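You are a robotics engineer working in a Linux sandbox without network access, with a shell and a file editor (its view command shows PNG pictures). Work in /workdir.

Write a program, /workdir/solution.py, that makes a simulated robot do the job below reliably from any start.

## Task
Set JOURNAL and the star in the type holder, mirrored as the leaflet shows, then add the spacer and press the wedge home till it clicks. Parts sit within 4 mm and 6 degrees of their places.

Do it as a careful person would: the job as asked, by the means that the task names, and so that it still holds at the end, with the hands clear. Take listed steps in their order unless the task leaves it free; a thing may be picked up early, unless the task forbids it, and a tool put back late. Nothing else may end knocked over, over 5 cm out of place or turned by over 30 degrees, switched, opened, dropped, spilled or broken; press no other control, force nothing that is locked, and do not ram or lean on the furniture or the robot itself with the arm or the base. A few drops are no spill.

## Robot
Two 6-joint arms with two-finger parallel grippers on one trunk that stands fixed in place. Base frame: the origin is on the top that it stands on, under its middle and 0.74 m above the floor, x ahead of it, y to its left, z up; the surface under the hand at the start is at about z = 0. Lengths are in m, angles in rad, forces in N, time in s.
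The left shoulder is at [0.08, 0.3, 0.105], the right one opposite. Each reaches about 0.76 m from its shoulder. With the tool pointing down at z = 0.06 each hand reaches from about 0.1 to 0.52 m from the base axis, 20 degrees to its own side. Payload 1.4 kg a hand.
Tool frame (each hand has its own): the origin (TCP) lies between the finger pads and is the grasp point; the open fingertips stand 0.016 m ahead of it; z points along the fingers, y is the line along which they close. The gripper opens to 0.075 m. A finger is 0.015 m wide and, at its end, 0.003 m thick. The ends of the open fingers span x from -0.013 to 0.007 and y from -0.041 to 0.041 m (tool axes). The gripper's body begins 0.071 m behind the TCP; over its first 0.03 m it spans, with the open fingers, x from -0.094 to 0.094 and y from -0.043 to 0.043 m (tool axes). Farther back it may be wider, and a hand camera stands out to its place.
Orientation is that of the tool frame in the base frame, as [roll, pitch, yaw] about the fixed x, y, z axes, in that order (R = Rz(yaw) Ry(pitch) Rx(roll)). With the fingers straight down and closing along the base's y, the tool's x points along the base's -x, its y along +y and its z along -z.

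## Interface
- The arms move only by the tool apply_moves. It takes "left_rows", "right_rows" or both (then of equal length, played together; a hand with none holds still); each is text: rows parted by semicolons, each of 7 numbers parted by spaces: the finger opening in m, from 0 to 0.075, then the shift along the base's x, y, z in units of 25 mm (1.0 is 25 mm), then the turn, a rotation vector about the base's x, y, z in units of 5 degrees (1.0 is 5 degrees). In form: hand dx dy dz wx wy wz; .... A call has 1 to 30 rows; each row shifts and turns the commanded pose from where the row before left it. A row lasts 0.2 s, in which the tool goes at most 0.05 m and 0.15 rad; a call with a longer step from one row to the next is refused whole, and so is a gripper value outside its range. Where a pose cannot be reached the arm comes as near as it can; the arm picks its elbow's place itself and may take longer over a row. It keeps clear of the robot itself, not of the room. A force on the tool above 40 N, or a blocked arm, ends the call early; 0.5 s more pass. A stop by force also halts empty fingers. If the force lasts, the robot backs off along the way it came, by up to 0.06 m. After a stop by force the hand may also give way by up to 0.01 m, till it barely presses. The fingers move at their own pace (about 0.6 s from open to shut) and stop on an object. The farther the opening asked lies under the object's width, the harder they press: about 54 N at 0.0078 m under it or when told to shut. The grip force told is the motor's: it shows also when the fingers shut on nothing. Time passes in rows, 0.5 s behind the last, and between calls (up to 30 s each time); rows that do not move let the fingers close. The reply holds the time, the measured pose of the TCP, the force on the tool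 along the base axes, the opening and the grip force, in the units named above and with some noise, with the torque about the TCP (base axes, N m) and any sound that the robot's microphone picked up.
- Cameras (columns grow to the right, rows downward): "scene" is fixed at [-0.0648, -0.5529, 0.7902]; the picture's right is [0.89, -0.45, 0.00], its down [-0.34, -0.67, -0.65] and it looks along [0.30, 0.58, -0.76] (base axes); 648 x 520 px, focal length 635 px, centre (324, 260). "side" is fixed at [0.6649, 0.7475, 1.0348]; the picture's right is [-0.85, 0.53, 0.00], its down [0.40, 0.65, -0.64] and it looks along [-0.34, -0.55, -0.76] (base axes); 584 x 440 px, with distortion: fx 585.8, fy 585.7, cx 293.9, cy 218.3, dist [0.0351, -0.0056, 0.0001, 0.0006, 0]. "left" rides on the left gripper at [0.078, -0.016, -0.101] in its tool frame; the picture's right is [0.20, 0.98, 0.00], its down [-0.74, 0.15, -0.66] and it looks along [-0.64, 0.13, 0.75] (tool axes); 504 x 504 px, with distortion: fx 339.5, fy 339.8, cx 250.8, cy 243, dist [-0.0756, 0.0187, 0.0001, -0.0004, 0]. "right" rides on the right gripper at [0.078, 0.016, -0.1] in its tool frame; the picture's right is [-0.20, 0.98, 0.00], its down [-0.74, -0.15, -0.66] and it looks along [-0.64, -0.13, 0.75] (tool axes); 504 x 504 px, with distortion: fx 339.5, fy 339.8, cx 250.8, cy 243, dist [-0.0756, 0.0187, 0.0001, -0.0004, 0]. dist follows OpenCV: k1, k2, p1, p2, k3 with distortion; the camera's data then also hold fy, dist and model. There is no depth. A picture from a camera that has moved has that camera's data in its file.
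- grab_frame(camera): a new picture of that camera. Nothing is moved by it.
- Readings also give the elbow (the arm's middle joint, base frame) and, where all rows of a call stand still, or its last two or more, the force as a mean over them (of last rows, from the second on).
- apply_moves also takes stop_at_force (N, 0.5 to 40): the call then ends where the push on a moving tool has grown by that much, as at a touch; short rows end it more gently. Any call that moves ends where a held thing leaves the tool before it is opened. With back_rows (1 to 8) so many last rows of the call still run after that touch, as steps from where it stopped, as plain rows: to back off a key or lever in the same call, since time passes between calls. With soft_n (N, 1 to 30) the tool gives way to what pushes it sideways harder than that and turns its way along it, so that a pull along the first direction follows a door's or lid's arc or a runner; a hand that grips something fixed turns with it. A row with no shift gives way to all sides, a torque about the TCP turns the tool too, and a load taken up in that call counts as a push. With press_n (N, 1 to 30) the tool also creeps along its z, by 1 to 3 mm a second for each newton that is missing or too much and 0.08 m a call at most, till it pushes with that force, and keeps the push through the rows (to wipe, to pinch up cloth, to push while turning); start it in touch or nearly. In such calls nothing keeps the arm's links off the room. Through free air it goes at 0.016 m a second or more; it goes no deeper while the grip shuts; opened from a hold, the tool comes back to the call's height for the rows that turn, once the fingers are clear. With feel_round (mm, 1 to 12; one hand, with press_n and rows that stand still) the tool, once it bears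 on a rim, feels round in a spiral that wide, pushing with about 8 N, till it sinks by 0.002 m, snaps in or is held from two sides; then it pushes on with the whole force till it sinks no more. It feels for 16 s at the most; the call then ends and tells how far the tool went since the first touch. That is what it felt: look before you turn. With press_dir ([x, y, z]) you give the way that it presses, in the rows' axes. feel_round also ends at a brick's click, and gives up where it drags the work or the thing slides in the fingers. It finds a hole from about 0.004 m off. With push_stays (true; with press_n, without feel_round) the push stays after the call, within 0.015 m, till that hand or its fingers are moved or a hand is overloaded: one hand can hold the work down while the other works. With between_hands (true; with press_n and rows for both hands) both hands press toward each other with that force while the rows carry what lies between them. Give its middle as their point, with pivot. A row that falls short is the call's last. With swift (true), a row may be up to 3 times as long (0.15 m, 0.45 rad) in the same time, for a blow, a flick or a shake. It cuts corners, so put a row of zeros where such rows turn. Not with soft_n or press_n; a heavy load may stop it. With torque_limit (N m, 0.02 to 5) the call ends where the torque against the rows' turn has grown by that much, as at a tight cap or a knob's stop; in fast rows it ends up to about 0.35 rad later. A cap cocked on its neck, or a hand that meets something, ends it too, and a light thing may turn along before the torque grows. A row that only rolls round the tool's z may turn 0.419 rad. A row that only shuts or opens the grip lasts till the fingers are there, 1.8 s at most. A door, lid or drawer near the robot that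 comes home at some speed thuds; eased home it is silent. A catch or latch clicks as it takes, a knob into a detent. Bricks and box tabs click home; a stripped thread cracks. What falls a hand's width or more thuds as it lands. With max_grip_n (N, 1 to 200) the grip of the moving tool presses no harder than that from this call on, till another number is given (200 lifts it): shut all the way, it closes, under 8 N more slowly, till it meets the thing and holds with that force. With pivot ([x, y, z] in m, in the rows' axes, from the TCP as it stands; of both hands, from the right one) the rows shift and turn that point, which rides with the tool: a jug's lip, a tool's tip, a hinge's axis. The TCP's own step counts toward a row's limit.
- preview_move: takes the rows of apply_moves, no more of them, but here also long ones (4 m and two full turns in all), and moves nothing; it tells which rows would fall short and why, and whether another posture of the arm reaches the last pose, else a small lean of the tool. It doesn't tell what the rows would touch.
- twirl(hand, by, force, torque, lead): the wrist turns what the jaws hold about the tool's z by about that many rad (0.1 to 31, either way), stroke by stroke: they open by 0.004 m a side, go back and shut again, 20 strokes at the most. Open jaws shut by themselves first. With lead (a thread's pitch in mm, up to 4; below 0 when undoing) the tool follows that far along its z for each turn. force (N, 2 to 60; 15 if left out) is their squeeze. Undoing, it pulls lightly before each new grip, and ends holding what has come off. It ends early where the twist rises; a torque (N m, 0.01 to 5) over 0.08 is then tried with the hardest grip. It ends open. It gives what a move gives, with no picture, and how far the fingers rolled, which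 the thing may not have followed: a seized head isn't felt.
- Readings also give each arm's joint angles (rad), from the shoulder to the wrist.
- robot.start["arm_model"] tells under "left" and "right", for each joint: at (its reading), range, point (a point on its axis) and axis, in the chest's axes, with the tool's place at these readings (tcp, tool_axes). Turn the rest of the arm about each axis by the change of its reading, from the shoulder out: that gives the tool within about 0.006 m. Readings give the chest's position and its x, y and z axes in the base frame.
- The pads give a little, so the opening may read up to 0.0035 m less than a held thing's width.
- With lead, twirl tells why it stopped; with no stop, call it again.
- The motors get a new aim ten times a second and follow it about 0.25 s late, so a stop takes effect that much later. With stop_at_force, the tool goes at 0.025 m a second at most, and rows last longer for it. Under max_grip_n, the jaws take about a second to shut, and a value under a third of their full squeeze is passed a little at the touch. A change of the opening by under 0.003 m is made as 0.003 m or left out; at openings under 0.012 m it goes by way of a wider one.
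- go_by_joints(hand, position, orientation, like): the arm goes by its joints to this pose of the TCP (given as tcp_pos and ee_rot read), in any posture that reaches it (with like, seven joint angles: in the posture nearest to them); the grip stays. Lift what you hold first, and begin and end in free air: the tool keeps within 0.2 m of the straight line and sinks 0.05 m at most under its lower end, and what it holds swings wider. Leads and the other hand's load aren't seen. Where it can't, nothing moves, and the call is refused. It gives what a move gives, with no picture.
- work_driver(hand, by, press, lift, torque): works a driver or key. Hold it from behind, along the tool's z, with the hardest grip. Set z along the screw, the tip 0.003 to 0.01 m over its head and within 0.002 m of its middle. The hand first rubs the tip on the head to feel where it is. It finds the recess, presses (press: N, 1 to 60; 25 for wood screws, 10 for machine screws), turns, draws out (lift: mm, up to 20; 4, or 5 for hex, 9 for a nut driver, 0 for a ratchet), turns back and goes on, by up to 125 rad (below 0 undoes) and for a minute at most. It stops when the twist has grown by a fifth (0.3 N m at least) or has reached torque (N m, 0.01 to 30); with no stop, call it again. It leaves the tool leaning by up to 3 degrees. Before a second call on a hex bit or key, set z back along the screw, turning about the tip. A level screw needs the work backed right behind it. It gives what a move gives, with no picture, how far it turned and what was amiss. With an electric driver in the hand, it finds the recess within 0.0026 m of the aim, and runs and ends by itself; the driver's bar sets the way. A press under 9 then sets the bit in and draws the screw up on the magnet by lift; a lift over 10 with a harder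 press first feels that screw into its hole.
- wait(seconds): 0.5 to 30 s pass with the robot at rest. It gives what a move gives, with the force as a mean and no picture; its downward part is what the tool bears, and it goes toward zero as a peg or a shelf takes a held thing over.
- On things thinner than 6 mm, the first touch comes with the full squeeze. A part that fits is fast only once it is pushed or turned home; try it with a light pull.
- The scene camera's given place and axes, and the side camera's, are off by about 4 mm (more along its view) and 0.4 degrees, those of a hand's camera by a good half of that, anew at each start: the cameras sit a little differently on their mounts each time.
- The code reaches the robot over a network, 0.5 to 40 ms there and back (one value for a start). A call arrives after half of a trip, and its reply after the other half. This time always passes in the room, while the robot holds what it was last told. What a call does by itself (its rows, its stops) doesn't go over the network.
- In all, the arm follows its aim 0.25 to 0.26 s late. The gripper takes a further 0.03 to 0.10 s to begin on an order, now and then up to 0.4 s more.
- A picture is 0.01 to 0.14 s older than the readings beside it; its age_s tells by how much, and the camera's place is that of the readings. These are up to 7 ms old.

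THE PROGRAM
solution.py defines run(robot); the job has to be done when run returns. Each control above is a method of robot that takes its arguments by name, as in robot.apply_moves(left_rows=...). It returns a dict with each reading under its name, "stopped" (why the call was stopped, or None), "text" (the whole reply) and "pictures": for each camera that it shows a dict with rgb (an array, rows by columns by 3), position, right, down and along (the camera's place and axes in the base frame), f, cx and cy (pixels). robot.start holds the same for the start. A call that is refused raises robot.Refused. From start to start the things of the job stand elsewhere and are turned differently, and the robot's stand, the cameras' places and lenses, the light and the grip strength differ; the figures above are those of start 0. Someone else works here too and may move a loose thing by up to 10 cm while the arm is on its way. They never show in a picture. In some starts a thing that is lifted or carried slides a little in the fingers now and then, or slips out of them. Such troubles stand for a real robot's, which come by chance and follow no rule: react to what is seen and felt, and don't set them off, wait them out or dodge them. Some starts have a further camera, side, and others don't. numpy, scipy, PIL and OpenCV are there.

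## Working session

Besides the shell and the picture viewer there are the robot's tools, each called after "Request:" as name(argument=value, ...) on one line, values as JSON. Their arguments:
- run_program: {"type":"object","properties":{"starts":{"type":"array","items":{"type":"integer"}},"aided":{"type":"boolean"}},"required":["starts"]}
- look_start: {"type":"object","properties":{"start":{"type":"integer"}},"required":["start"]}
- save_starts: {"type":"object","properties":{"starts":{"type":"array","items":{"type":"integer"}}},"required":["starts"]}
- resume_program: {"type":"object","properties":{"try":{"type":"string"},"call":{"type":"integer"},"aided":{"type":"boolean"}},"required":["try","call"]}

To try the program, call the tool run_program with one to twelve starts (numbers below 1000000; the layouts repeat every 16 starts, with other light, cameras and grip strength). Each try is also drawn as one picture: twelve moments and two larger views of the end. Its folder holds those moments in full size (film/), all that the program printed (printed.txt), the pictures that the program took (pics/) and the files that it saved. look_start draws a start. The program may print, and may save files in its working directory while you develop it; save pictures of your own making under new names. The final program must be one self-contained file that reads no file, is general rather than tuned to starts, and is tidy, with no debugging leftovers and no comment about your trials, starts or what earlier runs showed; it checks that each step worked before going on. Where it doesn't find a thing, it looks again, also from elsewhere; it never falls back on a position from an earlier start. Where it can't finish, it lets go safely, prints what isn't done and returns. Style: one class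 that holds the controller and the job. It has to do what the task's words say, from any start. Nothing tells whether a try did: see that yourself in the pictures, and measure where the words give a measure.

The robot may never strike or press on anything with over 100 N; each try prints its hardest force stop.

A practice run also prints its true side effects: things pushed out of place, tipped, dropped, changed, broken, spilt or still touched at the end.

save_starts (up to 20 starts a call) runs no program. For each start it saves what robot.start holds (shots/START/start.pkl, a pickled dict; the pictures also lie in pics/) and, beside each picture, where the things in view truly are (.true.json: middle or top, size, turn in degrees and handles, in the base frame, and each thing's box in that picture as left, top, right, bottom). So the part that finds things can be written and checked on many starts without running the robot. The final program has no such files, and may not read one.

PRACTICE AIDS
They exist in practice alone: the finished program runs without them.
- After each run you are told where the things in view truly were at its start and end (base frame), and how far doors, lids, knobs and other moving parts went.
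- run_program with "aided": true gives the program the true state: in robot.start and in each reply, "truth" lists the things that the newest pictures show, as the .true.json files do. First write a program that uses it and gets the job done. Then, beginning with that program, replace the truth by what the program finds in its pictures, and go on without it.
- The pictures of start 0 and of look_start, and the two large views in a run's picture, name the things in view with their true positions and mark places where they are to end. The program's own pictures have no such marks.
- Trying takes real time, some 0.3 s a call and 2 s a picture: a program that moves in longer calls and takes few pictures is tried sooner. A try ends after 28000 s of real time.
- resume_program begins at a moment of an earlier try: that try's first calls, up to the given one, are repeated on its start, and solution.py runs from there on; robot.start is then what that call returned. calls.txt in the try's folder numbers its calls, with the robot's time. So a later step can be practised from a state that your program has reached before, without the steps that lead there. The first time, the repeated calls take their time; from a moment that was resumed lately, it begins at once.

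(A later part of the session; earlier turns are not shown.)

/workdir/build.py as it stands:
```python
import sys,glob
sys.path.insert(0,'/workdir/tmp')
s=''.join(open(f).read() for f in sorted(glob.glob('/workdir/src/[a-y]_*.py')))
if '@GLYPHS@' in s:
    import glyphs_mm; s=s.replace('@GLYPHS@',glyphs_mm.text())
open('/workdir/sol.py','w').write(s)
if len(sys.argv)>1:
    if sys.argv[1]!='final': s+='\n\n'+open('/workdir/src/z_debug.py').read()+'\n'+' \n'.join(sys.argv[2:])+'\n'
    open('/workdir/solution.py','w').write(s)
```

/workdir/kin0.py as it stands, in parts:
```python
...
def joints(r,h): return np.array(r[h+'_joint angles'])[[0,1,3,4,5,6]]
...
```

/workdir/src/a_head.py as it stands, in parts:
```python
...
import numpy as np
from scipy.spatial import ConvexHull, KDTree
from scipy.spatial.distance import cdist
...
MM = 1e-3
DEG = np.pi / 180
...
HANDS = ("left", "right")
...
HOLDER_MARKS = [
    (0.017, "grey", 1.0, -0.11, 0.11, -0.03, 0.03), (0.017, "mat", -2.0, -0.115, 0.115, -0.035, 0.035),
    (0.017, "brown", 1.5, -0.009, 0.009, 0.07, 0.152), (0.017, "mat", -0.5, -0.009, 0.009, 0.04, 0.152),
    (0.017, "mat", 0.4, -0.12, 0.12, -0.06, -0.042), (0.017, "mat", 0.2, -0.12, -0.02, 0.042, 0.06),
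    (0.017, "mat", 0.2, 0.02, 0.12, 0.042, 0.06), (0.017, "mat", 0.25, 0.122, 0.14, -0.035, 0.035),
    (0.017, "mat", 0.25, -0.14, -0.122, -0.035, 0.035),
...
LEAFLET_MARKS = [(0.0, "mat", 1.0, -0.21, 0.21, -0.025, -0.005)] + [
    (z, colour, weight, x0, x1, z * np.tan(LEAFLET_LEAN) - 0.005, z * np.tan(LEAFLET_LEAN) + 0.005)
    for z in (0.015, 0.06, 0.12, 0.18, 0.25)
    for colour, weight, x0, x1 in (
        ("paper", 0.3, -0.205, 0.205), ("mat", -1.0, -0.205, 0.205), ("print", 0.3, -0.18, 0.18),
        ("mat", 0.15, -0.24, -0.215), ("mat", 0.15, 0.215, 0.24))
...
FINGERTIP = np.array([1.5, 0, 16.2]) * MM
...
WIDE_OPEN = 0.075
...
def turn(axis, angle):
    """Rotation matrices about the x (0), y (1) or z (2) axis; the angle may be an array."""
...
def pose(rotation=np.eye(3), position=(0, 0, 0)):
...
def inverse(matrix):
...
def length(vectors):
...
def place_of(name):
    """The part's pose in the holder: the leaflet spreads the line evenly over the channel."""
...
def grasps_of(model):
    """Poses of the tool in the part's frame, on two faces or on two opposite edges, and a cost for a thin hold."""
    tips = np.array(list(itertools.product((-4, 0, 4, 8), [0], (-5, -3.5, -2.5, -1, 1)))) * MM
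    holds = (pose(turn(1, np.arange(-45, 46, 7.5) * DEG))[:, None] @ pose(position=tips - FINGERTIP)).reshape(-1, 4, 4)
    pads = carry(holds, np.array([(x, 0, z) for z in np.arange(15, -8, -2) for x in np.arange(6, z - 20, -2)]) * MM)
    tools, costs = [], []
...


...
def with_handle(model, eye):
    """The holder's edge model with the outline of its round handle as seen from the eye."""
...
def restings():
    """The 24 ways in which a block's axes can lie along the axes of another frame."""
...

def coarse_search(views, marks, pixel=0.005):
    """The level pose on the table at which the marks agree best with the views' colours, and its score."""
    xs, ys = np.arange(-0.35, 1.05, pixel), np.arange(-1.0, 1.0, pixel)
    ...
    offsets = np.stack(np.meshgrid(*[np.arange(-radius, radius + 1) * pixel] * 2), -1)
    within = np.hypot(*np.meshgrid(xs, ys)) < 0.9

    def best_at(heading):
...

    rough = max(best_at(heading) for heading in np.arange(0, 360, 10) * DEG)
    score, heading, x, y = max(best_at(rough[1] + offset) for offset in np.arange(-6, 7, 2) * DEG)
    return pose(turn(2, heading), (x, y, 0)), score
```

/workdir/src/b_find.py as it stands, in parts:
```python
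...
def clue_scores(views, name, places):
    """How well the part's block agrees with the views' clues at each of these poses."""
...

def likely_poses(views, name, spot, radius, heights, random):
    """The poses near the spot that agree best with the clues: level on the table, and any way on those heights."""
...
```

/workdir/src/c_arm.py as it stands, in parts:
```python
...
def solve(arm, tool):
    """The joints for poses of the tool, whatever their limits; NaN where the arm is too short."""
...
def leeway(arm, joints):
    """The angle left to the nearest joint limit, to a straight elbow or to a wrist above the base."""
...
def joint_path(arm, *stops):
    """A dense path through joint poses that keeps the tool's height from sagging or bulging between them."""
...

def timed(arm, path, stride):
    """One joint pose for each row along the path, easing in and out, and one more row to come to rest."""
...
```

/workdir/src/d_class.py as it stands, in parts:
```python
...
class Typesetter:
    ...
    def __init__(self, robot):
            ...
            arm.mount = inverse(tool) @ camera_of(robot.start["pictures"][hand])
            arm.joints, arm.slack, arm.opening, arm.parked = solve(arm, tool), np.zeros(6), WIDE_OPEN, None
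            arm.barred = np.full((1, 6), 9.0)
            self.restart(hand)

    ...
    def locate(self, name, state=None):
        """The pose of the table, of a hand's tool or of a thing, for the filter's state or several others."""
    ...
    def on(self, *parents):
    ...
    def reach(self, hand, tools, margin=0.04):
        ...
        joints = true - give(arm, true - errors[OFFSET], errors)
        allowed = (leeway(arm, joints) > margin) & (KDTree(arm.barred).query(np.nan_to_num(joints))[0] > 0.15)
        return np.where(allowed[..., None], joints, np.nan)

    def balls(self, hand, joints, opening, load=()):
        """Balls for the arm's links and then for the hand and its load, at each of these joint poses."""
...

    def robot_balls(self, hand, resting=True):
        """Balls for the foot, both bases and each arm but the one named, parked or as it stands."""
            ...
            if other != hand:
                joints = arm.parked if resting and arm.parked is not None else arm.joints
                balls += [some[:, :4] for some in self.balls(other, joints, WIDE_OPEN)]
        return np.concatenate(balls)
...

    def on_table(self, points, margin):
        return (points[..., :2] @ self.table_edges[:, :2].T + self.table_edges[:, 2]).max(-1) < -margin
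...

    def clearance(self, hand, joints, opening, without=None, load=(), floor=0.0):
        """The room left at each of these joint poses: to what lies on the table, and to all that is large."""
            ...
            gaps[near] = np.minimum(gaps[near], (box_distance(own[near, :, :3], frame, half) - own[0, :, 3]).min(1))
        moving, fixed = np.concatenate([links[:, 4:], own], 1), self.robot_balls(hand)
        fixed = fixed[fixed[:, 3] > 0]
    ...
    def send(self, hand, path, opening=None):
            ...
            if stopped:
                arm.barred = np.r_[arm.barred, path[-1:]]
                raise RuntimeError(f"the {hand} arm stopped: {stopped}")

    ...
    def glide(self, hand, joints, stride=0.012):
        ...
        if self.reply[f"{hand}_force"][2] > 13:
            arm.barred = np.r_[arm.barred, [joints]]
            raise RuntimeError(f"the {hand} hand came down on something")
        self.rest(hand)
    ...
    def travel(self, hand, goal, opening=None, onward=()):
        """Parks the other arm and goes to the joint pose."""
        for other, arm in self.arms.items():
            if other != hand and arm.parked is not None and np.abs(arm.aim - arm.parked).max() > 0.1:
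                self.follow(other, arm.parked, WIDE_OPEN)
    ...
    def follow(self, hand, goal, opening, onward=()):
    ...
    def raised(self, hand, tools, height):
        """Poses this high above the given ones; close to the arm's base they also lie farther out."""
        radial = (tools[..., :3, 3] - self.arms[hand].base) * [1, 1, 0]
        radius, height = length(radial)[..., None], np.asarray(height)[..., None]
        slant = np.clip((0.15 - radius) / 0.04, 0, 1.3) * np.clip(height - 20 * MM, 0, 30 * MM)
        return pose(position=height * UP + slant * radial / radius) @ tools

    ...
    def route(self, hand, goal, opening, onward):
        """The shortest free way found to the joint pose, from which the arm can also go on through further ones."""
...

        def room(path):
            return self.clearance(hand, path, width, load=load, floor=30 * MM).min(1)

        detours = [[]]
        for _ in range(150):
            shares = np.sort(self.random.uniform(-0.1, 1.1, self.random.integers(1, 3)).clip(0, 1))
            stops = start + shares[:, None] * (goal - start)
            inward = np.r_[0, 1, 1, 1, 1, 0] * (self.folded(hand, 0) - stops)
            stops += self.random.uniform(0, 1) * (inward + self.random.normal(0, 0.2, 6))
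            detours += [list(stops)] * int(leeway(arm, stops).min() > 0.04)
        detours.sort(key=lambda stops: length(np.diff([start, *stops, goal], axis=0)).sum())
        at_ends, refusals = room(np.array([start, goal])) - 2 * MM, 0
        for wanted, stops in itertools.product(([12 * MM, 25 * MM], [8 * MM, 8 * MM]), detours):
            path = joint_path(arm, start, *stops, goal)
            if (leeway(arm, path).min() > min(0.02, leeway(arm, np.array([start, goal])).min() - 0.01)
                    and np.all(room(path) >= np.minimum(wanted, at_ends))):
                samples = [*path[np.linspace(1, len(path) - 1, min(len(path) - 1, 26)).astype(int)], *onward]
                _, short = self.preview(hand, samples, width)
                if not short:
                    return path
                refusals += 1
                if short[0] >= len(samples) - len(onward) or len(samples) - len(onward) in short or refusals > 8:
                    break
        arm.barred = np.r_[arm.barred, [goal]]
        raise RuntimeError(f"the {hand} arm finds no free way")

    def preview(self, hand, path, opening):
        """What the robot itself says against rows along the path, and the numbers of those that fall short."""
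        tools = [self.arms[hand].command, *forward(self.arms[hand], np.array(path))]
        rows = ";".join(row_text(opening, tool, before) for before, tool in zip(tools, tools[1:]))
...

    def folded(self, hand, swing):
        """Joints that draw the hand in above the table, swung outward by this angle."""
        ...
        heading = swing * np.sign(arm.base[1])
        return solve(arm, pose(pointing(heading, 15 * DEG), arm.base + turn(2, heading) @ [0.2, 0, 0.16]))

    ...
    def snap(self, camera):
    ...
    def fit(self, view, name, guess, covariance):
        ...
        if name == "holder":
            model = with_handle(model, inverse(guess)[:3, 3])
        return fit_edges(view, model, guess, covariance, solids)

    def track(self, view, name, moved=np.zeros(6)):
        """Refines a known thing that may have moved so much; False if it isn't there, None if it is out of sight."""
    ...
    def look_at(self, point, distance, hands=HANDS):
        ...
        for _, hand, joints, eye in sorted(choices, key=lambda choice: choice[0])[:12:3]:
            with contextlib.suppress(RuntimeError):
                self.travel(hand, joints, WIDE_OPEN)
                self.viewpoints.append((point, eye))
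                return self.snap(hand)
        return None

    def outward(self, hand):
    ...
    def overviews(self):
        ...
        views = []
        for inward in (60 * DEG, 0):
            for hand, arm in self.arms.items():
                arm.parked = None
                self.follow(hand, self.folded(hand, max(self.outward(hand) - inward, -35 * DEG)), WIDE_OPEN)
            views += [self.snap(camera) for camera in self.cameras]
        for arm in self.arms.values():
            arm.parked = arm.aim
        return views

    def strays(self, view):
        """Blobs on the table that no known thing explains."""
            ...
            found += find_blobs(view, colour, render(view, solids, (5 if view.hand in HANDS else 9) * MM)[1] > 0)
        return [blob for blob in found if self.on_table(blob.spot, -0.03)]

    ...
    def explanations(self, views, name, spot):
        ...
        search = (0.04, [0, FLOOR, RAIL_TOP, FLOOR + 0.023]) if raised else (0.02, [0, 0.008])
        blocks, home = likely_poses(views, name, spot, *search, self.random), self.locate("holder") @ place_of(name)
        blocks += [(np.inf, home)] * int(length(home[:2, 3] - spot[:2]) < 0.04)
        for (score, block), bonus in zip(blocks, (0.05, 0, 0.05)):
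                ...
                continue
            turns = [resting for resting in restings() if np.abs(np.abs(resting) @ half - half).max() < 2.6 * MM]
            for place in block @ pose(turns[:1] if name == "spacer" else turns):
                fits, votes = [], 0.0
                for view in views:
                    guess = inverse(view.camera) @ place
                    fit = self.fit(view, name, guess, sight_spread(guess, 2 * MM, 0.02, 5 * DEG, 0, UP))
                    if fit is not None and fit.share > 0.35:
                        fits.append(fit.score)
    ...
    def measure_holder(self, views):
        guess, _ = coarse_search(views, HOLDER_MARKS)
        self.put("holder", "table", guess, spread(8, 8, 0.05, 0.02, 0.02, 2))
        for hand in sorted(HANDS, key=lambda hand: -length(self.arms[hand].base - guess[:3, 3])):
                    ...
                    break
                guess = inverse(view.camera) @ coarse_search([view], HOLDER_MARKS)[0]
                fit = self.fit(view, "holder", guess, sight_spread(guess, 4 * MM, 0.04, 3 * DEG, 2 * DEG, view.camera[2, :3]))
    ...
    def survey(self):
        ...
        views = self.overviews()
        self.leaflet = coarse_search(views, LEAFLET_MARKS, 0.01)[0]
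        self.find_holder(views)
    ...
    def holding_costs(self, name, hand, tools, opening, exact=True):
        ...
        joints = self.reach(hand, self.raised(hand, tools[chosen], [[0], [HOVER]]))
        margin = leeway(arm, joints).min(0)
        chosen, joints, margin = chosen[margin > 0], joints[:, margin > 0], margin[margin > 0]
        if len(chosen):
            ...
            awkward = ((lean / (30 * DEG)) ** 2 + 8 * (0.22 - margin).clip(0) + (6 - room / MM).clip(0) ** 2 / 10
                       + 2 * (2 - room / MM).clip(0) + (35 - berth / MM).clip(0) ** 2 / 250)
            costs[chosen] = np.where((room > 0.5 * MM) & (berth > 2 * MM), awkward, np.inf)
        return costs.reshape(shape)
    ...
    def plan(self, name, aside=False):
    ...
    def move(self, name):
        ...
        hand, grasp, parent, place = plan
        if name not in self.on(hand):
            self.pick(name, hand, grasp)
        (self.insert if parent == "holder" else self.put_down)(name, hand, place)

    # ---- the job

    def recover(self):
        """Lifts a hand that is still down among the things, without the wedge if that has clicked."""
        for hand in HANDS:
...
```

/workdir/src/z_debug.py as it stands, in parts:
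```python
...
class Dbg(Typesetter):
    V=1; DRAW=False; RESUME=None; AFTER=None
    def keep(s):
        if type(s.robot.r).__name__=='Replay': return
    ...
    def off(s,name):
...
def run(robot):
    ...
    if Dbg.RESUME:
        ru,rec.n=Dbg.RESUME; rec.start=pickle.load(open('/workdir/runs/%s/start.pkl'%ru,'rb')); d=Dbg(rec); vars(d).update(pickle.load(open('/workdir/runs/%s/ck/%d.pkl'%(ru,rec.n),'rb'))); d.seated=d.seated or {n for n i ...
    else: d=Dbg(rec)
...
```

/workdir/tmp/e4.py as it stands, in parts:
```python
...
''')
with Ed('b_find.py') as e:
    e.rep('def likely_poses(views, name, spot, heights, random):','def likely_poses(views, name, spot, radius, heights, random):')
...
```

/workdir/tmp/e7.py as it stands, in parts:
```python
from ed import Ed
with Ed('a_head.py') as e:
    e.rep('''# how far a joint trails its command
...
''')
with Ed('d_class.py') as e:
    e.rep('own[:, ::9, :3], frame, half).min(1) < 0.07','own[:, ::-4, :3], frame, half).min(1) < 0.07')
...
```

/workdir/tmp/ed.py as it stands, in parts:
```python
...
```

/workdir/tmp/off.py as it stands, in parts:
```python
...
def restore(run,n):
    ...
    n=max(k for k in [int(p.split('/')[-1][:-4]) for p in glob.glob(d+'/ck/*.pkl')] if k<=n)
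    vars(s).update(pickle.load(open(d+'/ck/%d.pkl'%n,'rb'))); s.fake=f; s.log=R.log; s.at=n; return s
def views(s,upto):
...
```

```bash
cd /workdir && sed -n 1,140p runs/023_start6/calls.txt | awk '{print $1,$2,$4}' | tr '\n' ';' | cut -c1-3000; python3 tmp/v.py 023_start6 15 19 22 26 29 32 35 s=450 c=4
```

```text
1 2.0 apply_moves;2 3.1 apply_moves;3 3.1 grab_frame;4 4.3 apply_moves;5 4.3 grab_frame;6 6.6 apply_moves;7 7.7 apply_moves;8 7.7 grab_frame;9 8.9 apply_moves;10 8.9 grab_frame;11 8.9 grab_frame;12 9.0 grab_frame;13 9.0 preview_move;14 10.3 apply_moves;15 10.4 preview_move;16 11.7 apply_moves;17 11.7 grab_frame;18 11.8 grab_frame;19 11.9 preview_move;20 14.6 apply_moves;21 14.6 preview_move;22 17.4 apply_moves;23 17.4 grab_frame;24 17.4 grab_frame;25 19.8 preview_move;26 22.1 apply_moves;27 22.1 grab_frame;28 22.9 preview_move;29 24.8 apply_moves;30 24.8 grab_frame;31 25.6 preview_move;32 27.3 apply_moves;33 27.3 grab_frame;34 27.4 preview_move;35 29.8 apply_moves;36 29.8 grab_frame;37 29.8 preview_move;38 32.8 apply_moves;39 32.8 grab_frame;40 32.9 preview_move;41 35.6 apply_moves;42 35.6 grab_frame;43 35.7 preview_move;44 37.6 apply_moves;45 37.6 grab_frame;46 37.7 preview_move;47 40.4 apply_moves;48 40.4 grab_frame;49 40.5 preview_move;50 43.3 apply_moves;51 43.3 preview_move;52 49.8 apply_moves;53 49.8 grab_frame;54 49.9 preview_move;55 52.8 apply_moves;56 52.8 grab_frame;57 52.9 preview_move;58 55.4 apply_moves;59 55.4 grab_frame;60 55.5 preview_move;61 58.2 apply_moves;62 58.2 grab_frame;63 58.3 preview_move;64 63.2 apply_moves;65 64.4 preview_move;66 70.9 apply_moves;67 73.0 apply_moves;68 73.0 grab_frame;69 74.3 preview_move;70 80.8 apply_moves;71 82.9 apply_moves;72 82.9 preview_move;73 86.9 apply_moves;74 86.9 grab_frame;75 87.0 preview_move;76 88.9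 apply_moves;77 88.9 grab_frame;78 89.0 preview_move;79 91.7 apply_moves;80 91.7 grab_frame;81 92.4 preview_move;82 97.1 apply_moves;83 97.1 grab_frame;84 98.0 preview_move;85 102.5 apply_moves;86 102.5 grab_frame;87 102.6 preview_move;88 104.7 apply_moves;89 104.7 grab_frame;90 104.8 preview_move;91 107.7 apply_moves;92 107.7 grab_frame;93 107.8 preview_move;94 110.5 apply_moves;95 110.6 preview_move;96 117.1 apply_moves;97 117.1 grab_frame;98 117.2 preview_move;99 123.8 apply_moves;100 123.8 preview_move;101 126.1 apply_moves;102 126.1 grab_frame;103 126.2 preview_move;104 128.2 apply_moves;105 128.2 grab_frame;106 128.3 preview_move;107 131.0 apply_moves;108 131.0 grab_frame;109 131.1 preview_move;110 133.4 apply_moves;111 133.4 grab_frame;112 133.5 preview_move;113 136.8 apply_moves;114 136.8 grab_frame;115 136.9 preview_move;116 139.0 apply_moves;117 139.0 grab_frame;118 139.1 preview_move;119 141.8 apply_moves;120 141.9 grab_frame;121 141.9 preview_move;122 143.9 apply_moves;123 143.9 grab_frame;124 144.8 preview_move;125 146.9 apply_moves;126 147.0 preview_move;127 152.3 apply_moves;128 152.3 grab_frame;129 153.2 preview_move;130 156.3 apply_moves;131 156.3 grab_frame;132 157.1 preview_move;133 161.9 apply_moves;134 161.9 preview_move;135 168.4 apply_moves;136 168.5 grab_frame;137 169.4 preview_move;138 171.7 apply_moves;139 171.7 grab_frame;140 172.9 preview_move;
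15 preview_move
19 preview_move
22 apply_moves
26 apply_moves
29 apply_moves
32 apply_moves
35 apply_movesTraceback (most recent call last):
  File "/workdir/tmp/v.py", line 17, in <module>
    cols=int(opt.get('c',3)); ims+=[0*ims[0]]*(-len(ims)%cols)
                                      ~~~^^^
IndexError: list index out of range
```

```bash
cd /workdir && python3 tmp/v.py 023_start6 17 18 23 24 27 30 33 36 s=480 c=4
```

```text
(no output)
```

View /workdir/tmp/m.png

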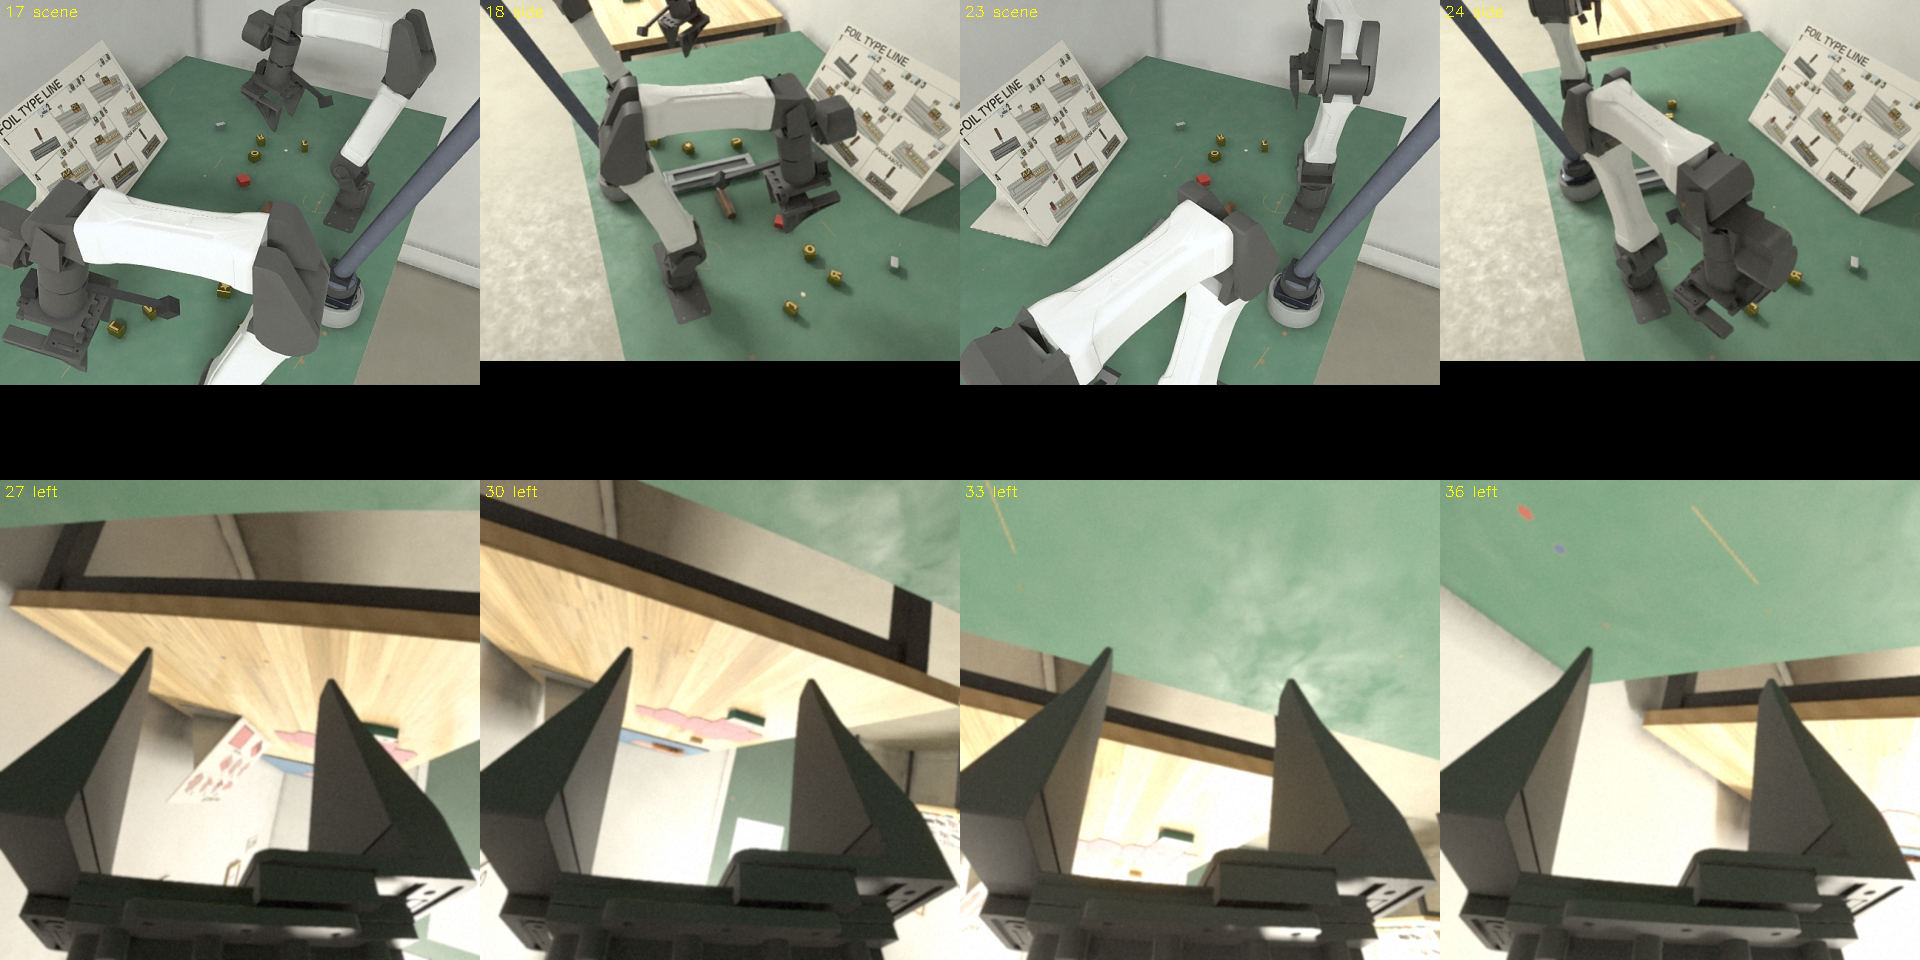

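```bash
cd /workdir/tmp && cat > e1.py <<'EOF'
from ed import Ed
with Ed('a_head.py') as e:
    e.rep('''def coarse_search(views, marks, pixel=0.005):
    """The level pose on the table at which the marks agree best with the views' colours, and its score."""''',
'''def coarse_search(views, marks, allowed, pixel=0.005):
    """The level pose at an allowed point of the table at which the marks agree best with the views' colours."""''')
    e.rep('''    within = np.hypot(*np.meshgrid(xs, ys)) < 0.9
''','''    within = allowed(np.dstack(np.meshgrid(xs, ys))) & (np.hypot(*np.meshgrid(xs, ys)) < 0.9)
''')
    e.rep('''    score, heading, x, y = max(best_at(rough[1] + offset) for offset in np.arange(-6, 7, 2) * DEG)
    return pose(turn(2, heading), (x, y, 0)), score''','''    _, heading, x, y = max(best_at(rough[1] + offset) for offset in np.arange(-6, 7, 2) * DEG)
    return pose(turn(2, heading), (x, y, 0))''')
    e.rep('''    tips = np.array(list(itertools.product((-4, 0, 4, 8), [0], (-5, -3.5, -2.5, -1, 1)))) * MM
    holds = (pose(turn(1, np.arange(-45, 46, 7.5) * DEG))[:, None] @ pose(position=tips - FINGERTIP)).reshape(-1, 4, 4)
''','''    tips = np.array(list(itertools.product((-7, -4, 0, 4, 8), [0], (-5, -3.5, -2.5, -1, 1)))) * MM
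    leans = np.r_[-55, -51, np.arange(-45, 46, 7.5)] * DEG
    holds = (pose(turn(1, leans))[:, None] @ pose(position=tips - FINGERTIP)).reshape(-1, 4, 4)
''')
with Ed('d_class.py') as e:
    e.rep('''            arm.joints, arm.slack, arm.opening, arm.parked = solve(arm, tool), np.zeros(6), WIDE_OPEN, None
            arm.barred = np.full((1, 6), 9.0)
''','''            arm.joints, arm.slack, arm.opening, arm.parked = solve(arm, tool), np.zeros(6), WIDE_OPEN, None
            arm.barred, arm.failed = [], []
''')
    e.rep('''        allowed = (leeway(arm, joints) > margin) & (KDTree(arm.barred).query(np.nan_to_num(joints))[0] > 0.15)
        return np.where(allowed[..., None], joints, np.nan)''','''        return np.where(leeway(arm, joints)[..., None] > margin, joints, np.nan)''')
    e.rep('''    def clearance(self, hand, joints, opening, without=None, load=(), floor=0.0):''',
          '''    def clearance(self, hand, joints, opening, without=None, load=(), floor=0.0, resting=True):''')
    e.rep('''np.concatenate([links[:, 4:], own], 1), self.robot_balls(hand)''','''np.concatenate([links[:, 4:], own], 1), self.robot_balls(hand, resting)''')
    e.rep('''    def robot_balls(self, hand, resting=True):''','''    def robot_balls(self, hand, resting):''')
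    e.rep('''                joints = arm.parked if resting and arm.parked is not None else arm.joints
                balls += [some[:, :4] for some in self.balls(other, joints, WIDE_OPEN)]''','''                balls += [some[:, :4] for some in self.balls(other, arm.parked if resting else arm.joints, WIDE_OPEN)]''')
    e.rep('''                arm.barred = np.r_[arm.barred, path[-1:]]
                raise''','''                arm.failed.append(path[-1])
                raise''')
    e.rep('''            arm.barred = np.r_[arm.barred, [joints]]
            raise RuntimeError(f"the {hand} hand came''','''            arm.failed.append(joints)
            raise RuntimeError(f"the {hand} hand came''')
    e.rep('''            if other != hand and arm.parked is not None and np.abs''','''            if other != hand and np.abs''')
    e.rep('''        """Poses this high above the given ones; close to the arm's base they also lie farther out."""''',
          '''        """Poses this high above the given ones; at either end of the arm's reach they slant towards its middle."""''')
    e.rep('''        slant = np.clip((0.15 - radius) / 0.04, 0, 1.3) * np.clip(height - 20 * MM, 0, 30 * MM)
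''','''        slant = (np.clip((0.15 - radius) / 0.04, 0, 1.3) * np.clip(height - 20 * MM, 0, 30 * MM)
                 - np.clip((radius - 0.55) / 0.2, 0, 0.4) * height)
''')
    e.between('''        def room(path):''','''    def preview(''','''        def room(path):
            gaps = self.clearance(hand, path, width, load=load, floor=30 * MM, resting=False)
            return np.r_[gaps, [leeway(arm, path)]]

        def free(*ends):
            path = joint_path(arm, *ends)
            return not repeats(refused, path[1:-1]).any() and np.all(room(path) >= least)

        stops = start + self.random.uniform(-0.3, 1.3, (400, 1)).clip(0, 1) * (goal - start)
        inward = np.r_[0, 1, 1, 1, 1, 0] * (self.folded(hand, 0, 0.15) - stops)
        stops += self.random.uniform(0, 1, (400, 1)) * (inward + self.random.normal(0, [0.2] * 5 + [0.7], (400, 6)))
        stops = stops[np.argsort(length(stops - start) + length(goal - stops))]
        at_ends, refused = room(np.array([start, goal])).min(1, keepdims=True) - [[2 * MM], [2 * MM], [0.01]], []
        for wanted in [(12 * MM, 25 * MM, 0.02)] * 2 + [(8 * MM, 8 * MM, 0.02)] * 3:
            least = np.minimum(np.c_[list(wanted)], at_ends)
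            way = find_way(start, goal, (stop for stop in stops if np.all(room(stop[None]) >= least)), free)
            if way is not None:
                path = joint_path(arm, *way)
                samples = path[np.linspace(1, len(path) - 1, min(len(path) - 1, 26)).astype(int)]
                _, short = self.preview(hand, [*samples, *onward], width)
                if not short:
                    return path
                if short[0] >= len(samples) or len(samples) in short:
                    break
                refused.append(samples[short[0] - 1])
        arm.failed.append(goal)
        raise RuntimeError(f"the {hand} arm finds no free way")

''')
    e.rep('''                arm.barred = np.r_[arm.barred, [joints]]
                return True''','''                arm.barred.append(joints)
                return True''')
    e.rep('''    def folded(self, hand, swing):''','''    def folded(self, hand, swing, radius=0.2):''')
    e.rep('''turn(2, heading) @ [0.2, 0, 0.16]''','''turn(2, heading) @ [radius, 0, 0.16]''')
    e.rep('''            with contextlib.suppress(RuntimeError):
                self.travel(hand, joints, WIDE_OPEN)
                self.viewpoints.append((point, eye))
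''','''            self.viewpoints.append((point, eye))
            with contextlib.suppress(RuntimeError):
                self.travel(hand, joints, WIDE_OPEN)
''')
    e.between('''        for inward in (60 * DEG, 0):''','''    def strays(''','''        for inward in (60 * DEG, 0):
            for hand, arm in self.arms.items():
                swing = self.outward(hand)
                arm.parked = self.folded(hand, swing)
                with contextlib.suppress(RuntimeError):
                    self.follow(hand, self.folded(hand, max(swing - inward, -35 * DEG)), WIDE_OPEN)
            views += [self.snap(camera) for camera in self.cameras]
        return views

''')
    e.rep('''    def on_table(self, points, margin):''','''    def on_table(self, points, margin=-0.03):''')
    e.rep('''self.on_table(blob.spot, -0.03)''','''self.on_table(blob.spot)''')
    e.rep('''        guess, _ = coarse_search(views, HOLDER_MARKS)
''','''        inside = functools.partial(self.on_table, margin=0.05)
        guess = coarse_search(views, HOLDER_MARKS, inside)
''')
    e.rep('''coarse_search([view], HOLDER_MARKS)[0]''','''coarse_search([view], HOLDER_MARKS, inside)''')
    e.rep('''coarse_search(views, LEAFLET_MARKS, 0.01)[0]''','''coarse_search(views, LEAFLET_MARKS, self.on_table, 0.01)''')
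    e.rep('''        margin = leeway(arm, joints).min(0)
''','''        margin = leeway(arm, joints).min(0) * ~repeats(arm.barred, joints).any(0)
''')
    e.rep('''                       + 2 * (2 - room / MM).clip(0) + (35 - berth / MM).clip(0) ** 2 / 250)''',
          '''                       + 2 * (2 - room / MM).clip(0) + (35 - berth / MM).clip(0) ** 2 / 250
                       + 4 * repeats(arm.failed, joints).max(0))''')
    e.rep('''        if name not in self.on(hand):
            self.pick(name, hand, grasp)
        (self.insert if parent == "holder" else self.put_down)(name, hand, place)
''','''        try:
            if name not in self.on(hand):
                self.pick(name, hand, grasp)
            (self.insert if parent == "holder" else self.put_down)(name, hand, place)
        except RuntimeError:
            self.arms[hand].failed.append(self.arms[hand].joints)
            raise
''')
    # finder
    e.rep('''        blocks, home = likely_poses(views, name, spot, *search, self.random), self.locate("holder") @ place_of(name)
''','''        hand, home = max(HANDS, key=[view.hand for view in views].count), self.locate("holder") @ place_of(name)
        blocks = likely_poses([view for view in views if view.hand == hand], name, spot, *search, self.random)
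''')
    e.rep('''            turns = [resting for resting in restings() if np.abs(np.abs(resting) @ half - half).max() < 2.6 * MM]
            for place in block @ pose(turns[:1] if name == "spacer" else turns):
                fits, votes = [], 0.0
                for view in views:
                    guess = inverse(view.camera) @ place
''','''            turns = [resting for resting in restings() if np.abs(np.abs(resting) @ half - half).max() < 2.6 * MM]
            as_seen = [block if raised else seen_at(view, name, block) for view in views]
            for turned in pose(turns[:1] if name == "spacer" else turns):
                fits, votes = [], 0.0
                for view, place in zip(views, as_seen @ turned):
                    guess = inverse(view.camera) @ place
''')
    e.rep('''            model = with_handle(model, inverse(guess)[:3, 3])
''','''            model = with_handle(model, inverse(guess)[:3, 3])
        elif inverse(guess)[2, 3] < model.half[2]:
            model = SimpleNamespace(**vars(model) | {"bright": np.zeros_like(model.bright)})
''')
with Ed('b_find.py') as e:
    e.rep('''def likely_poses(''','''def seen_at(view, name, place):
    """The pose shifted along the table to where this view has the part; the arms' errors differ from view to view."""
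    shifts = np.mgrid[-22:23:2, -22:23:2, 0:1].reshape(3, -1).T
    places = pose(position=shifts * MM) @ place
    return places[np.argmax(clue_scores([view], name, places) - 0.4 * length(shifts) ** 2)]


def likely_poses(''')
with Ed('c_arm.py') as e:
    e.rep('''def timed(''','''def repeats(earlier, joints):
    """For each joint pose, how many of the earlier ones lie close to it."""
    return sum((length(joints - other) < 0.15 for other in earlier), np.zeros(joints.shape[:-1], int))


def find_way(start, goal, stops, free):
    """Joint poses joined by free legs from start to goal: chains through the stops grow from both ends."""
    if free(start, goal):
        return [start, goal]
    trees = [[start]], [[goal]]
    for stop in itertools.islice(stops, 120):
        links = []
        for tree in trees:
            nearest = sorted(tree[1:], key=lambda chain: length(chain[-1] - stop))[:2]
            links += itertools.islice((chain for chain in [tree[0], *nearest] if free(chain[-1], stop)), 1)
            tree += [chain + [stop] for chain in links[-1:] if chain[0] is tree[0][0]]
        if len(links) == 2:
            way = [*links[0], stop, *links[1][::-1]]
            for middle in range(len(way) - 2, 0, -1):
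                if free(way[middle - 1], way[middle + 1]):
                    del way[middle]
            return way
    return None


def timed(''')
with Ed('z_debug.py') as e:
    e.rep('''d.seated=d.seated or {n for n in d.on('holder') if n!='wedge'}''','''d.upgrade()''')
    e.rep('''    def keep(s):''','''    def upgrade(s):
        for h,a in s.arms.items():
            if not hasattr(a,'failed'): a.failed=[]; a.barred=[]
            if a.parked is None and s.leaflet is not None: a.parked=s.folded(h,s.outward(h))
    def keep(s):''')
EOF
python3 e1.py && sed -i "s/s.fake=f; s.log=R.log/s.upgrade(); s.fake=f; s.log=R.log/" off.py && cd .. && sed -i 's/from scipy.spatial import ConvexHull, KDTree/from scipy.spatial import ConvexHull/' src/a_head.py && python3 build.py && cat > tmp/r9.py <<'EOF'
exec(open('/workdir/tmp/off.py').read())
class NoPrev(Dbg):
    def preview(s,*a): return '',[]
s=restore('023_start9',73); s.__class__=NoPrev; a=s.arms['left']; goal=np.array([ 2.44,0.24,1.86,1.15,1.89,-1.17])
for st,g in ((a.aim,goal),(goal,a.parked),(a.parked,goal)):
  for k in range(3):
    a.aim=st; t=time.time(); p=s.route('left',g,.04,()); print(len(p),'%.1fs'%(time.time()-t),s.clearance('left',p,.075,floor=.03).min(1))
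s=restore('023_start10',123); s.__class__=NoPrev; s.plan('U')
import cProfile,pstats
pr=cProfile.Profile(); pr.enable(); s.plan('U'); pr.disable(); pstats.Stats(pr).sort_stats('cumtime').print_stats(18)
EOF
python3 tmp/r9.py
```

```text
67 2.1s [0.03 0.02]
59 2.0s [0.03 0.02]
65 2.0s [0.03 0.02]Traceback (most recent call last):
  File "/workdir/tmp/r9.py", line 7, in <module>
    a.aim=st; t=time.time(); p=s.route('left',g,.04,()); print(len(p),'%.1fs'%(time.time()-t),s.clearance('left',p,.075,floor=.03).min(1))
                               ~~~~~~~^^^^^^^^^^^^^^^^^
  File "/workdir/tmp/_s.py", line 1132, in route
    raise RuntimeError(f"the {hand} arm finds no free way")
RuntimeError: the left arm finds no free way
```

```bash
cd /workdir && cat > tmp/r9b.py <<'EOF'
exec(open('/workdir/tmp/off.py').read())
def parts(s,hand,joints,opening):
    links,own=s.balls(hand,joints,opening); moving,fixed=np.concatenate([links[:,4:],own],1),s.robot_balls(hand,False); fixed=fixed[fixed[:,3]>0]
    to_fixed=(cdist(moving[...,:3].reshape(-1,3),fixed[:,:3])-fixed[:,3]).min(1).reshape(len(joints),-1)
    up=(length(own[:,:,None,:3]-links[:,None,:5,:3])-links[:,None,:5,3]).min(2)
    w=dict(fixed=to_fixed-moving[...,3:].sum(-1)+6*MM,upper=up-own[...,3:].sum(-1)+6*MM,wall=s.to_walls(moving)[:,None],pole=length(moving[..., :2]) - POLE[0, 3] - moving[..., 3] - 2 * MM)
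    for i,b in enumerate(s.leaflet_boxes()): w['leaf%d'%i]=box_distance(moving[...,:3],*b)-moving[...,3]-5*MM
    return {k:(round(v.min()*1e3),)+tuple(int(x) for x in np.unravel_index(v.argmin(),v.shape)) for k,v in w.items()}
s=restore('023_start9',73); a=s.arms['left']; goal=np.array([ 2.44,0.24,1.86,1.15,1.89,-1.17])
print(a.parked,parts(s,'left',a.parked[None],.075))
for r in (.2,.17,.15,.13):
    f=s.folded('left',0,r); print(r,f.round(2),leeway(a,f))
    for roll in (0,1.5):
      p=np.array([np.r_[q,f[1:5],roll] for q in np.arange(-1.2,2.5,.1)]); print('   ',parts(s,'left',p,.075),s.clearance('left',p,.075,floor=.03).min(1))
p=joint_path(a,goal,a.parked); print((s.clearance('left',p,.075,floor=.03)*1e3).round())
EOF
python3 tmp/r9b.py
```

```text
[-1.22 -0.34  1.95  1.27  1.57  0.  ] {'fixed': (95, 0, 0), 'upper': (54, 0, 85), 'wall': (197, 0, 0), 'pole': (159, 0, 1), 'leaf0': (477, 0, 0), 'leaf1': (488, 0, 0)}
0.2 [ 0.   -0.34  1.95  1.27  1.57  0.  ] 0.27036221203476796
    {'fixed': (79, 32, 12), 'upper': (54, 3, 85), 'wall': (198, 0, 0), 'pole': (3, 31, 90), 'leaf0': (272, 18, 88), 'leaf1': (278, 18, 88)} [0.11 0.  ]
    {'fixed': (51, 28, 45), 'upper': (119, 1, 34), 'wall': (198, 0, 0), 'pole': (-8, 28, 75), 'leaf0': (230, 17, 45), 'leaf1': (259, 17, 45)} [ 0.11 -0.01]
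0.17 [ 0.   -0.45  2.02  1.31  1.57  0.  ] 0.2241989463316003
    {'fixed': (89, 0, 95), 'upper': (40, 4, 85), 'wall': (227, 0, 0), 'pole': (33, 31, 90), 'leaf0': (300, 18, 88), 'leaf1': (307, 20, 90)} [0.11 0.03]
    {'fixed': (62, 28, 45), 'upper': (97, 1, 34), 'wall': (227, 0, 0), 'pole': (22, 28, 75), 'leaf0': (257, 17, 45), 'leaf1': (288, 17, 45)} [0.11 0.02]
0.15 [ 0.   -0.52  2.05  1.35  1.57  0.  ] 0.18619719799783785
    {'fixed': (82, 1, 92), 'upper': (32, 1, 86), 'wall': (247, 0, 0), 'pole': (53, 31, 90), 'leaf0': (318, 18, 88), 'leaf1': (326, 20, 90)} [0.11 0.03]
    {'fixed': (73, 28, 45), 'upper': (82, 1, 34), 'wall': (247, 0, 0), 'pole': (42, 23, 93), 'leaf0': (275, 17, 45), 'leaf1': (308, 17, 45)} [0.11 0.04]
0.13 [ 0.   -0.6   2.08  1.39  1.57  0.  ] 0.1425532514241299
    {'fixed': (70, 0, 44), 'upper': (25, 1, 86), 'wall': (266, 0, 0), 'pole': (73, 31, 90), 'leaf0': (335, 17, 88), 'leaf1': (345, 20, 90)} [0.11 0.02]
    {'fixed': (74, 0, 38), 'upper': (67, 0, 14), 'wall': (266, 0, 0), 'pole': (58, 23, 93), 'leaf0': (292, 17, 45), 'leaf1': (328, 16, 45)} [0.11 0.06]
[[ 26.  27.  28.  29.  29.  30.  31.  32.  32.  33.  34.  35.  36.  36.  37.  38.  39.  40.  40.  41.  42.  43.  44.  45.  45.  46.  47.  48.  49.  50.  51.  52.  53.  53.  54.  55.  56.  57.  58.
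   59.  60.  61.  62.  63.  64.  65.  66.  67.  68.  69.  70.  71.  72.  73.  74.  75.  75.  76.  77.  78.  79.  80.  81.  82.  83.  84.  85.  86.  87.  88.  89.  90.  91.  92.  93.  94.  95.  96.
   97.  98.  99. 100. 101. 102. 103. 104. 105. 106. 107. 108. 109. 110. 111.]
 [ 23.  10.  -1. -11. -12. -12. -21. -27. -28. -26. -26. -32. -27. -29. -41. -51. -58. -64. -52. -39. -27. -15.  -3.   8.  20.  32.  43.  55.  66.  76.  86.  96. 102. 102. 102. 102. 102. 101. 101.
  101. 101. 100.  98.  97.  95.  93.  91.  89.  87.  85.  84.  82.  80.  79.  77.  75.  74.  72.  71.  69.  68.  67.  66.  64.  63.  62.  61.  60.  59.  58.  58.  57.  56.  56.  55.  55.  54.  54.
   54.  54.  54.  54.  54.  54.  54.  54.  55.  55.  55.  55.  55.  55.  54.]]
```

```bash
cd /workdir/tmp && cat > e2.py <<'EOF'
from ed import Ed
with Ed('d_class.py') as e:
    e.between('''        stops = start + self.random.uniform(-0.3''','''        stops = stops[np.argsort(''','''        onward_by, inward_by = self.random.uniform((-0.3, 0), 1.3, (200, 1, 2)).clip(0, 1).transpose(2, 0, 1)
        stops = start + onward_by * (goal - start)
        stops += inward_by * np.r_[0, 1, 1, 1, 1, 0] * (self.folded(hand, 0, 0.15) - stops)
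        stops += self.random.uniform(0, 1, (200, 1)) ** 2 * self.random.normal(0, [0.2] * 5 + [0.8], (200, 6))
''')
with Ed('c_arm.py') as e:
    e.rep('''    for stop in itertools.islice(stops, 120):''','''    for stop in stops:''')
EOF
python3 e2.py; cd ..; python3 build.py; python3 tmp/r9.py
```

```text
81 1.3s [0.03 0.02]
75 2.1s [0.03 0.02]
64 1.2s [0.03 0.02]
110 2.2s [0.03 0.02]
111 2.4s [0.03 0.02]
107 2.5s [0.03 0.02]
118 3.5s [0.02 0.02]
105 3.6s [0.03 0.02]
109 2.9s [0.03 0.02]
#0 t158 plan U left table lean 51 -> 51 DIAG tip [ 0.6 -0.5 -0.6] camside 0.5 [0.21 0.11] 2.8s 0
#0 t158 plan U left table lean 51 -> 51 DIAG tip [ 0.6 -0.5 -0.6] camside 0.5 [0.21 0.11] 2.7s 0
         39286 function calls (39098 primitive calls) in 2.714 seconds

   Ordered by: cumulative time
   List reduced from 263 to 18 due to restriction <18>

   ncalls  tottime  percall  cumtime  percall filename:lineno(function)
        1    0.001    0.001    2.714    2.714 /workdir/tmp/_s.py:1945(plan)
        1    0.006    0.006    2.712    2.712 /workdir/tmp/_s.py:1529(plan)
        4    0.083    0.021    2.601    0.650 /workdir/tmp/_s.py:1534(costs_at)
        8    0.055    0.007    2.517    0.315 /workdir/tmp/_s.py:1489(holding_costs)
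       12    0.064    0.005    1.085    0.090 /workdir/tmp/_s.py:928(reach)
       15    0.002    0.000    0.867    0.058 /workdir/tmp/_s.py:1502(<genexpr>)
       10    0.078    0.008    0.865    0.087 /workdir/tmp/_s.py:978(clearance)
       20    0.058    0.003    0.732    0.037 /workdir/tmp/_s.py:730(leeway)
     1547    0.732    0.000    0.732    0.000 {method 'reduce' of 'numpy.ufunc' objects}
       60    0.387    0.006    0.500    0.008 /workdir/tmp/_s.py:699(skeleton)
      379    0.050    0.000    0.418    0.001 /workdir/tmp/_s.py:196(box_distance)
       52    0.221    0.004    0.395    0.008 /workdir/tmp/_s.py:737(give)
      431    0.000    0.000    0.284    0.001 {method 'min' of 'numpy.ndarray' objects}
       12    0.185    0.015    0.261    0.022 /workdir/tmp/_s.py:713(solve)
      507    0.001    0.000    0.228    0.000 /workdir/tmp/_s.py:171(length)
      410    0.000    0.000    0.227    0.001 {method 'max' of 'numpy.ndarray' objects}
```

```bash
cd /workdir && nproc && cat > tmp/r6.py <<'EOF'
exec(open('/workdir/tmp/off.py').read())
def prep(s,v,colour):
    alike=[n for n in s.things if COLOURS.get(n,'grey')==colour]
    v.clues=clues(v,colour,s.solids(alike),s.solids(s.on('table','holder',*HANDS)),s.solids(['holder']))
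def test(run,ck,first,last,name):
    s=restore(run,ck); vs=[v for v in views(s,last) if v.n>=first and v.hand in HANDS]; c=COLOURS[name]; t=s.robot.truth[name]
    print(run,t['centre'],t['yaw'],t['tilt'],[(v.n,v.hand[0]) for v in vs])
    for k,v in enumerate(vs):
        prep(s,v,c)
        spot=min([b.spot for b in s.strays(v) if b.colour==c]+[np.array(t['centre'])+.03],key=lambda p:length(p-t['centre']))
        if k:
            t0=time.time(); ex=sorted(s.explanations(vs[:k+1],name,spot),key=lambda e:-e[0])
            print('  ',k+1,'%.0fs'%(time.time()-t0),[(round(e[0],2),round(e[3],2),round(np.arccos(e[2][2,2].clip(-1,1))/DEG),round(np.arctan2(e[2][1,0],e[2][0,0])/DEG)) for e in ex[:6]])
    return s,vs
if __name__=='__main__':
  test('023_start6',379,400,410,'R')
  test('023_start6',488,493,510,'R')
  test('023_start10',74,81,88,'spacer')
  test('023_start10',59,60,74,'wedge')
  test('023_start11',617,618,634,'U')
EOF
python3 tmp/r6.py; python3 tmp/v.py 023_start11 620 623 626 631 634  s=380 c=5 crop=150,60,370,280; cp tmp/m.png tmp/m1.png;  python3 tmp/v.py 023_start10 81-88  s=380 c=5 crop=150,60,370,280
```

```text
2
023_start6 [0.292, -0.162, 0.009] 107.0 90 [(400, 'r'), (403, 'r'), (410, 'l')]
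   2 1s [(0.82, 0.77, 180, -70), (0.8, 0.75, 180, 110), (0.78, 0.73, 90, 0), (0.78, 0.73, 90, 0), (0.77, 0.77, 178, -69), (0.75, 0.75, 178, 111)]
   3 1s [(0.85, 0.7, 90, 0), (0.8, 0.7, 90, -116), (0.76, 0.71, 180, -70), (0.75, 0.7, 180, 110), (0.71, 0.71, 179, -71), (0.7, 0.7, 179, 109)]
023_start6 [0.395, 0.188, 0.012] 93.0 180 [(493, 'l'), (496, 'l'), (502, 'r'), (507, 'l'), (510, 'l')]
   2 1s [(0.76, 0.71, 180, -91), (0.76, 0.71, 180, 89), (0.71, 0.71, 179, 88), (0.71, 0.71, 179, -92), (0.59, 0.54, 90, 0), (0.59, 0.54, 90, 0)]
   3 1s [(0.8, 0.75, 180, -91), (0.8, 0.75, 180, 89), (0.75, 0.75, 178, -91), (0.75, 0.75, 178, 89), (0.54, 0.49, 90, -91), (0.52, 0.47, 90, 89)]
   4 1s [(0.78, 0.73, 180, -91), (0.78, 0.73, 180, 89), (0.73, 0.73, 179, -91), (0.73, 0.73, 179, 89), (0.56, 0.51, 90, -91), (0.55, 0.5, 90, 89)]
   5 2s [(0.77, 0.72, 180, -91), (0.77, 0.72, 180, 89), (0.72, 0.72, 179, -91), (0.72, 0.72, 179, 89), (0.53, 0.48, 90, -91), (0.51, 0.46, 90, 89)]
023_start10 [0.225, -0.102, 0.01] -137.0 0 [(83, 'l'), (88, 'r')]
   2 0s [(0.84, 0.79, 0, -131), (0.79, 0.79, 172, 40)]
023_start10 [0.119, 0.141, 0.008] 125.0 90 [(62, 'l'), (65, 'l'), (71, 'r'), (74, 'r')]
   2 1s [(0.8, 0.75, 90, 0), (0.8, 0.75, 90, 0), (0.74, 0.74, 86, 70), (0.74, 0.74, 86, -110), (0.65, 0.65, 94, 70), (0.64, 0.64, 94, -110)]
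   3 1s [(0.79, 0.74, 90, 0), (0.79, 0.74, 90, 0), (0.73, 0.73, 85, 72), (0.73, 0.73, 85, -108), (0.65, 0.6, 90, 0), (0.65, 0.6, 90, 0)]
   4 1s [(0.77, 0.72, 90, 0), (0.77, 0.72, 90, 0), (0.72, 0.72, 90, -147), (0.72, 0.72, 90, 33), (0.68, 0.63, 90, 0), (0.67, 0.62, 90, 0)]
023_start11 [0.321, -0.127, 0.01] -120.0 90 [(620, 'l'), (623, 'l'), (626, 'l'), (631, 'r'), (634, 'r')]
   2 1s [(0.95, 0.9, 180, 61), (0.95, 0.9, 180, -119), (0.93, 0.88, 90, 0), (0.92, 0.87, 90, 0), (0.91, 0.91, 172, 61), (0.9, 0.9, 172, -119)]
   3 2s [(0.91, 0.86, 180, -116), (0.91, 0.86, 180, 64), (0.86, 0.86, 176, -117), (0.86, 0.86, 176, 63), (0.84, 0.78, 90, 0), (0.76, 0.75, 90, 0)]
   4 2s [(0.92, 0.87, 180, -115), (0.92, 0.87, 180, 65), (0.87, 0.87, 175, 57), (0.87, 0.87, 175, -123), (0.79, 0.76, 90, 0), (0.71, 0.66, 180, -25)]
   5 3s [(0.96, 0.74, 90, 0), (0.91, 0.86, 180, -115), (0.91, 0.86, 180, 65), (0.87, 0.7, 87, -85), (0.85, 0.85, 176, -115), (0.85, 0.85, 176, 65)]
```

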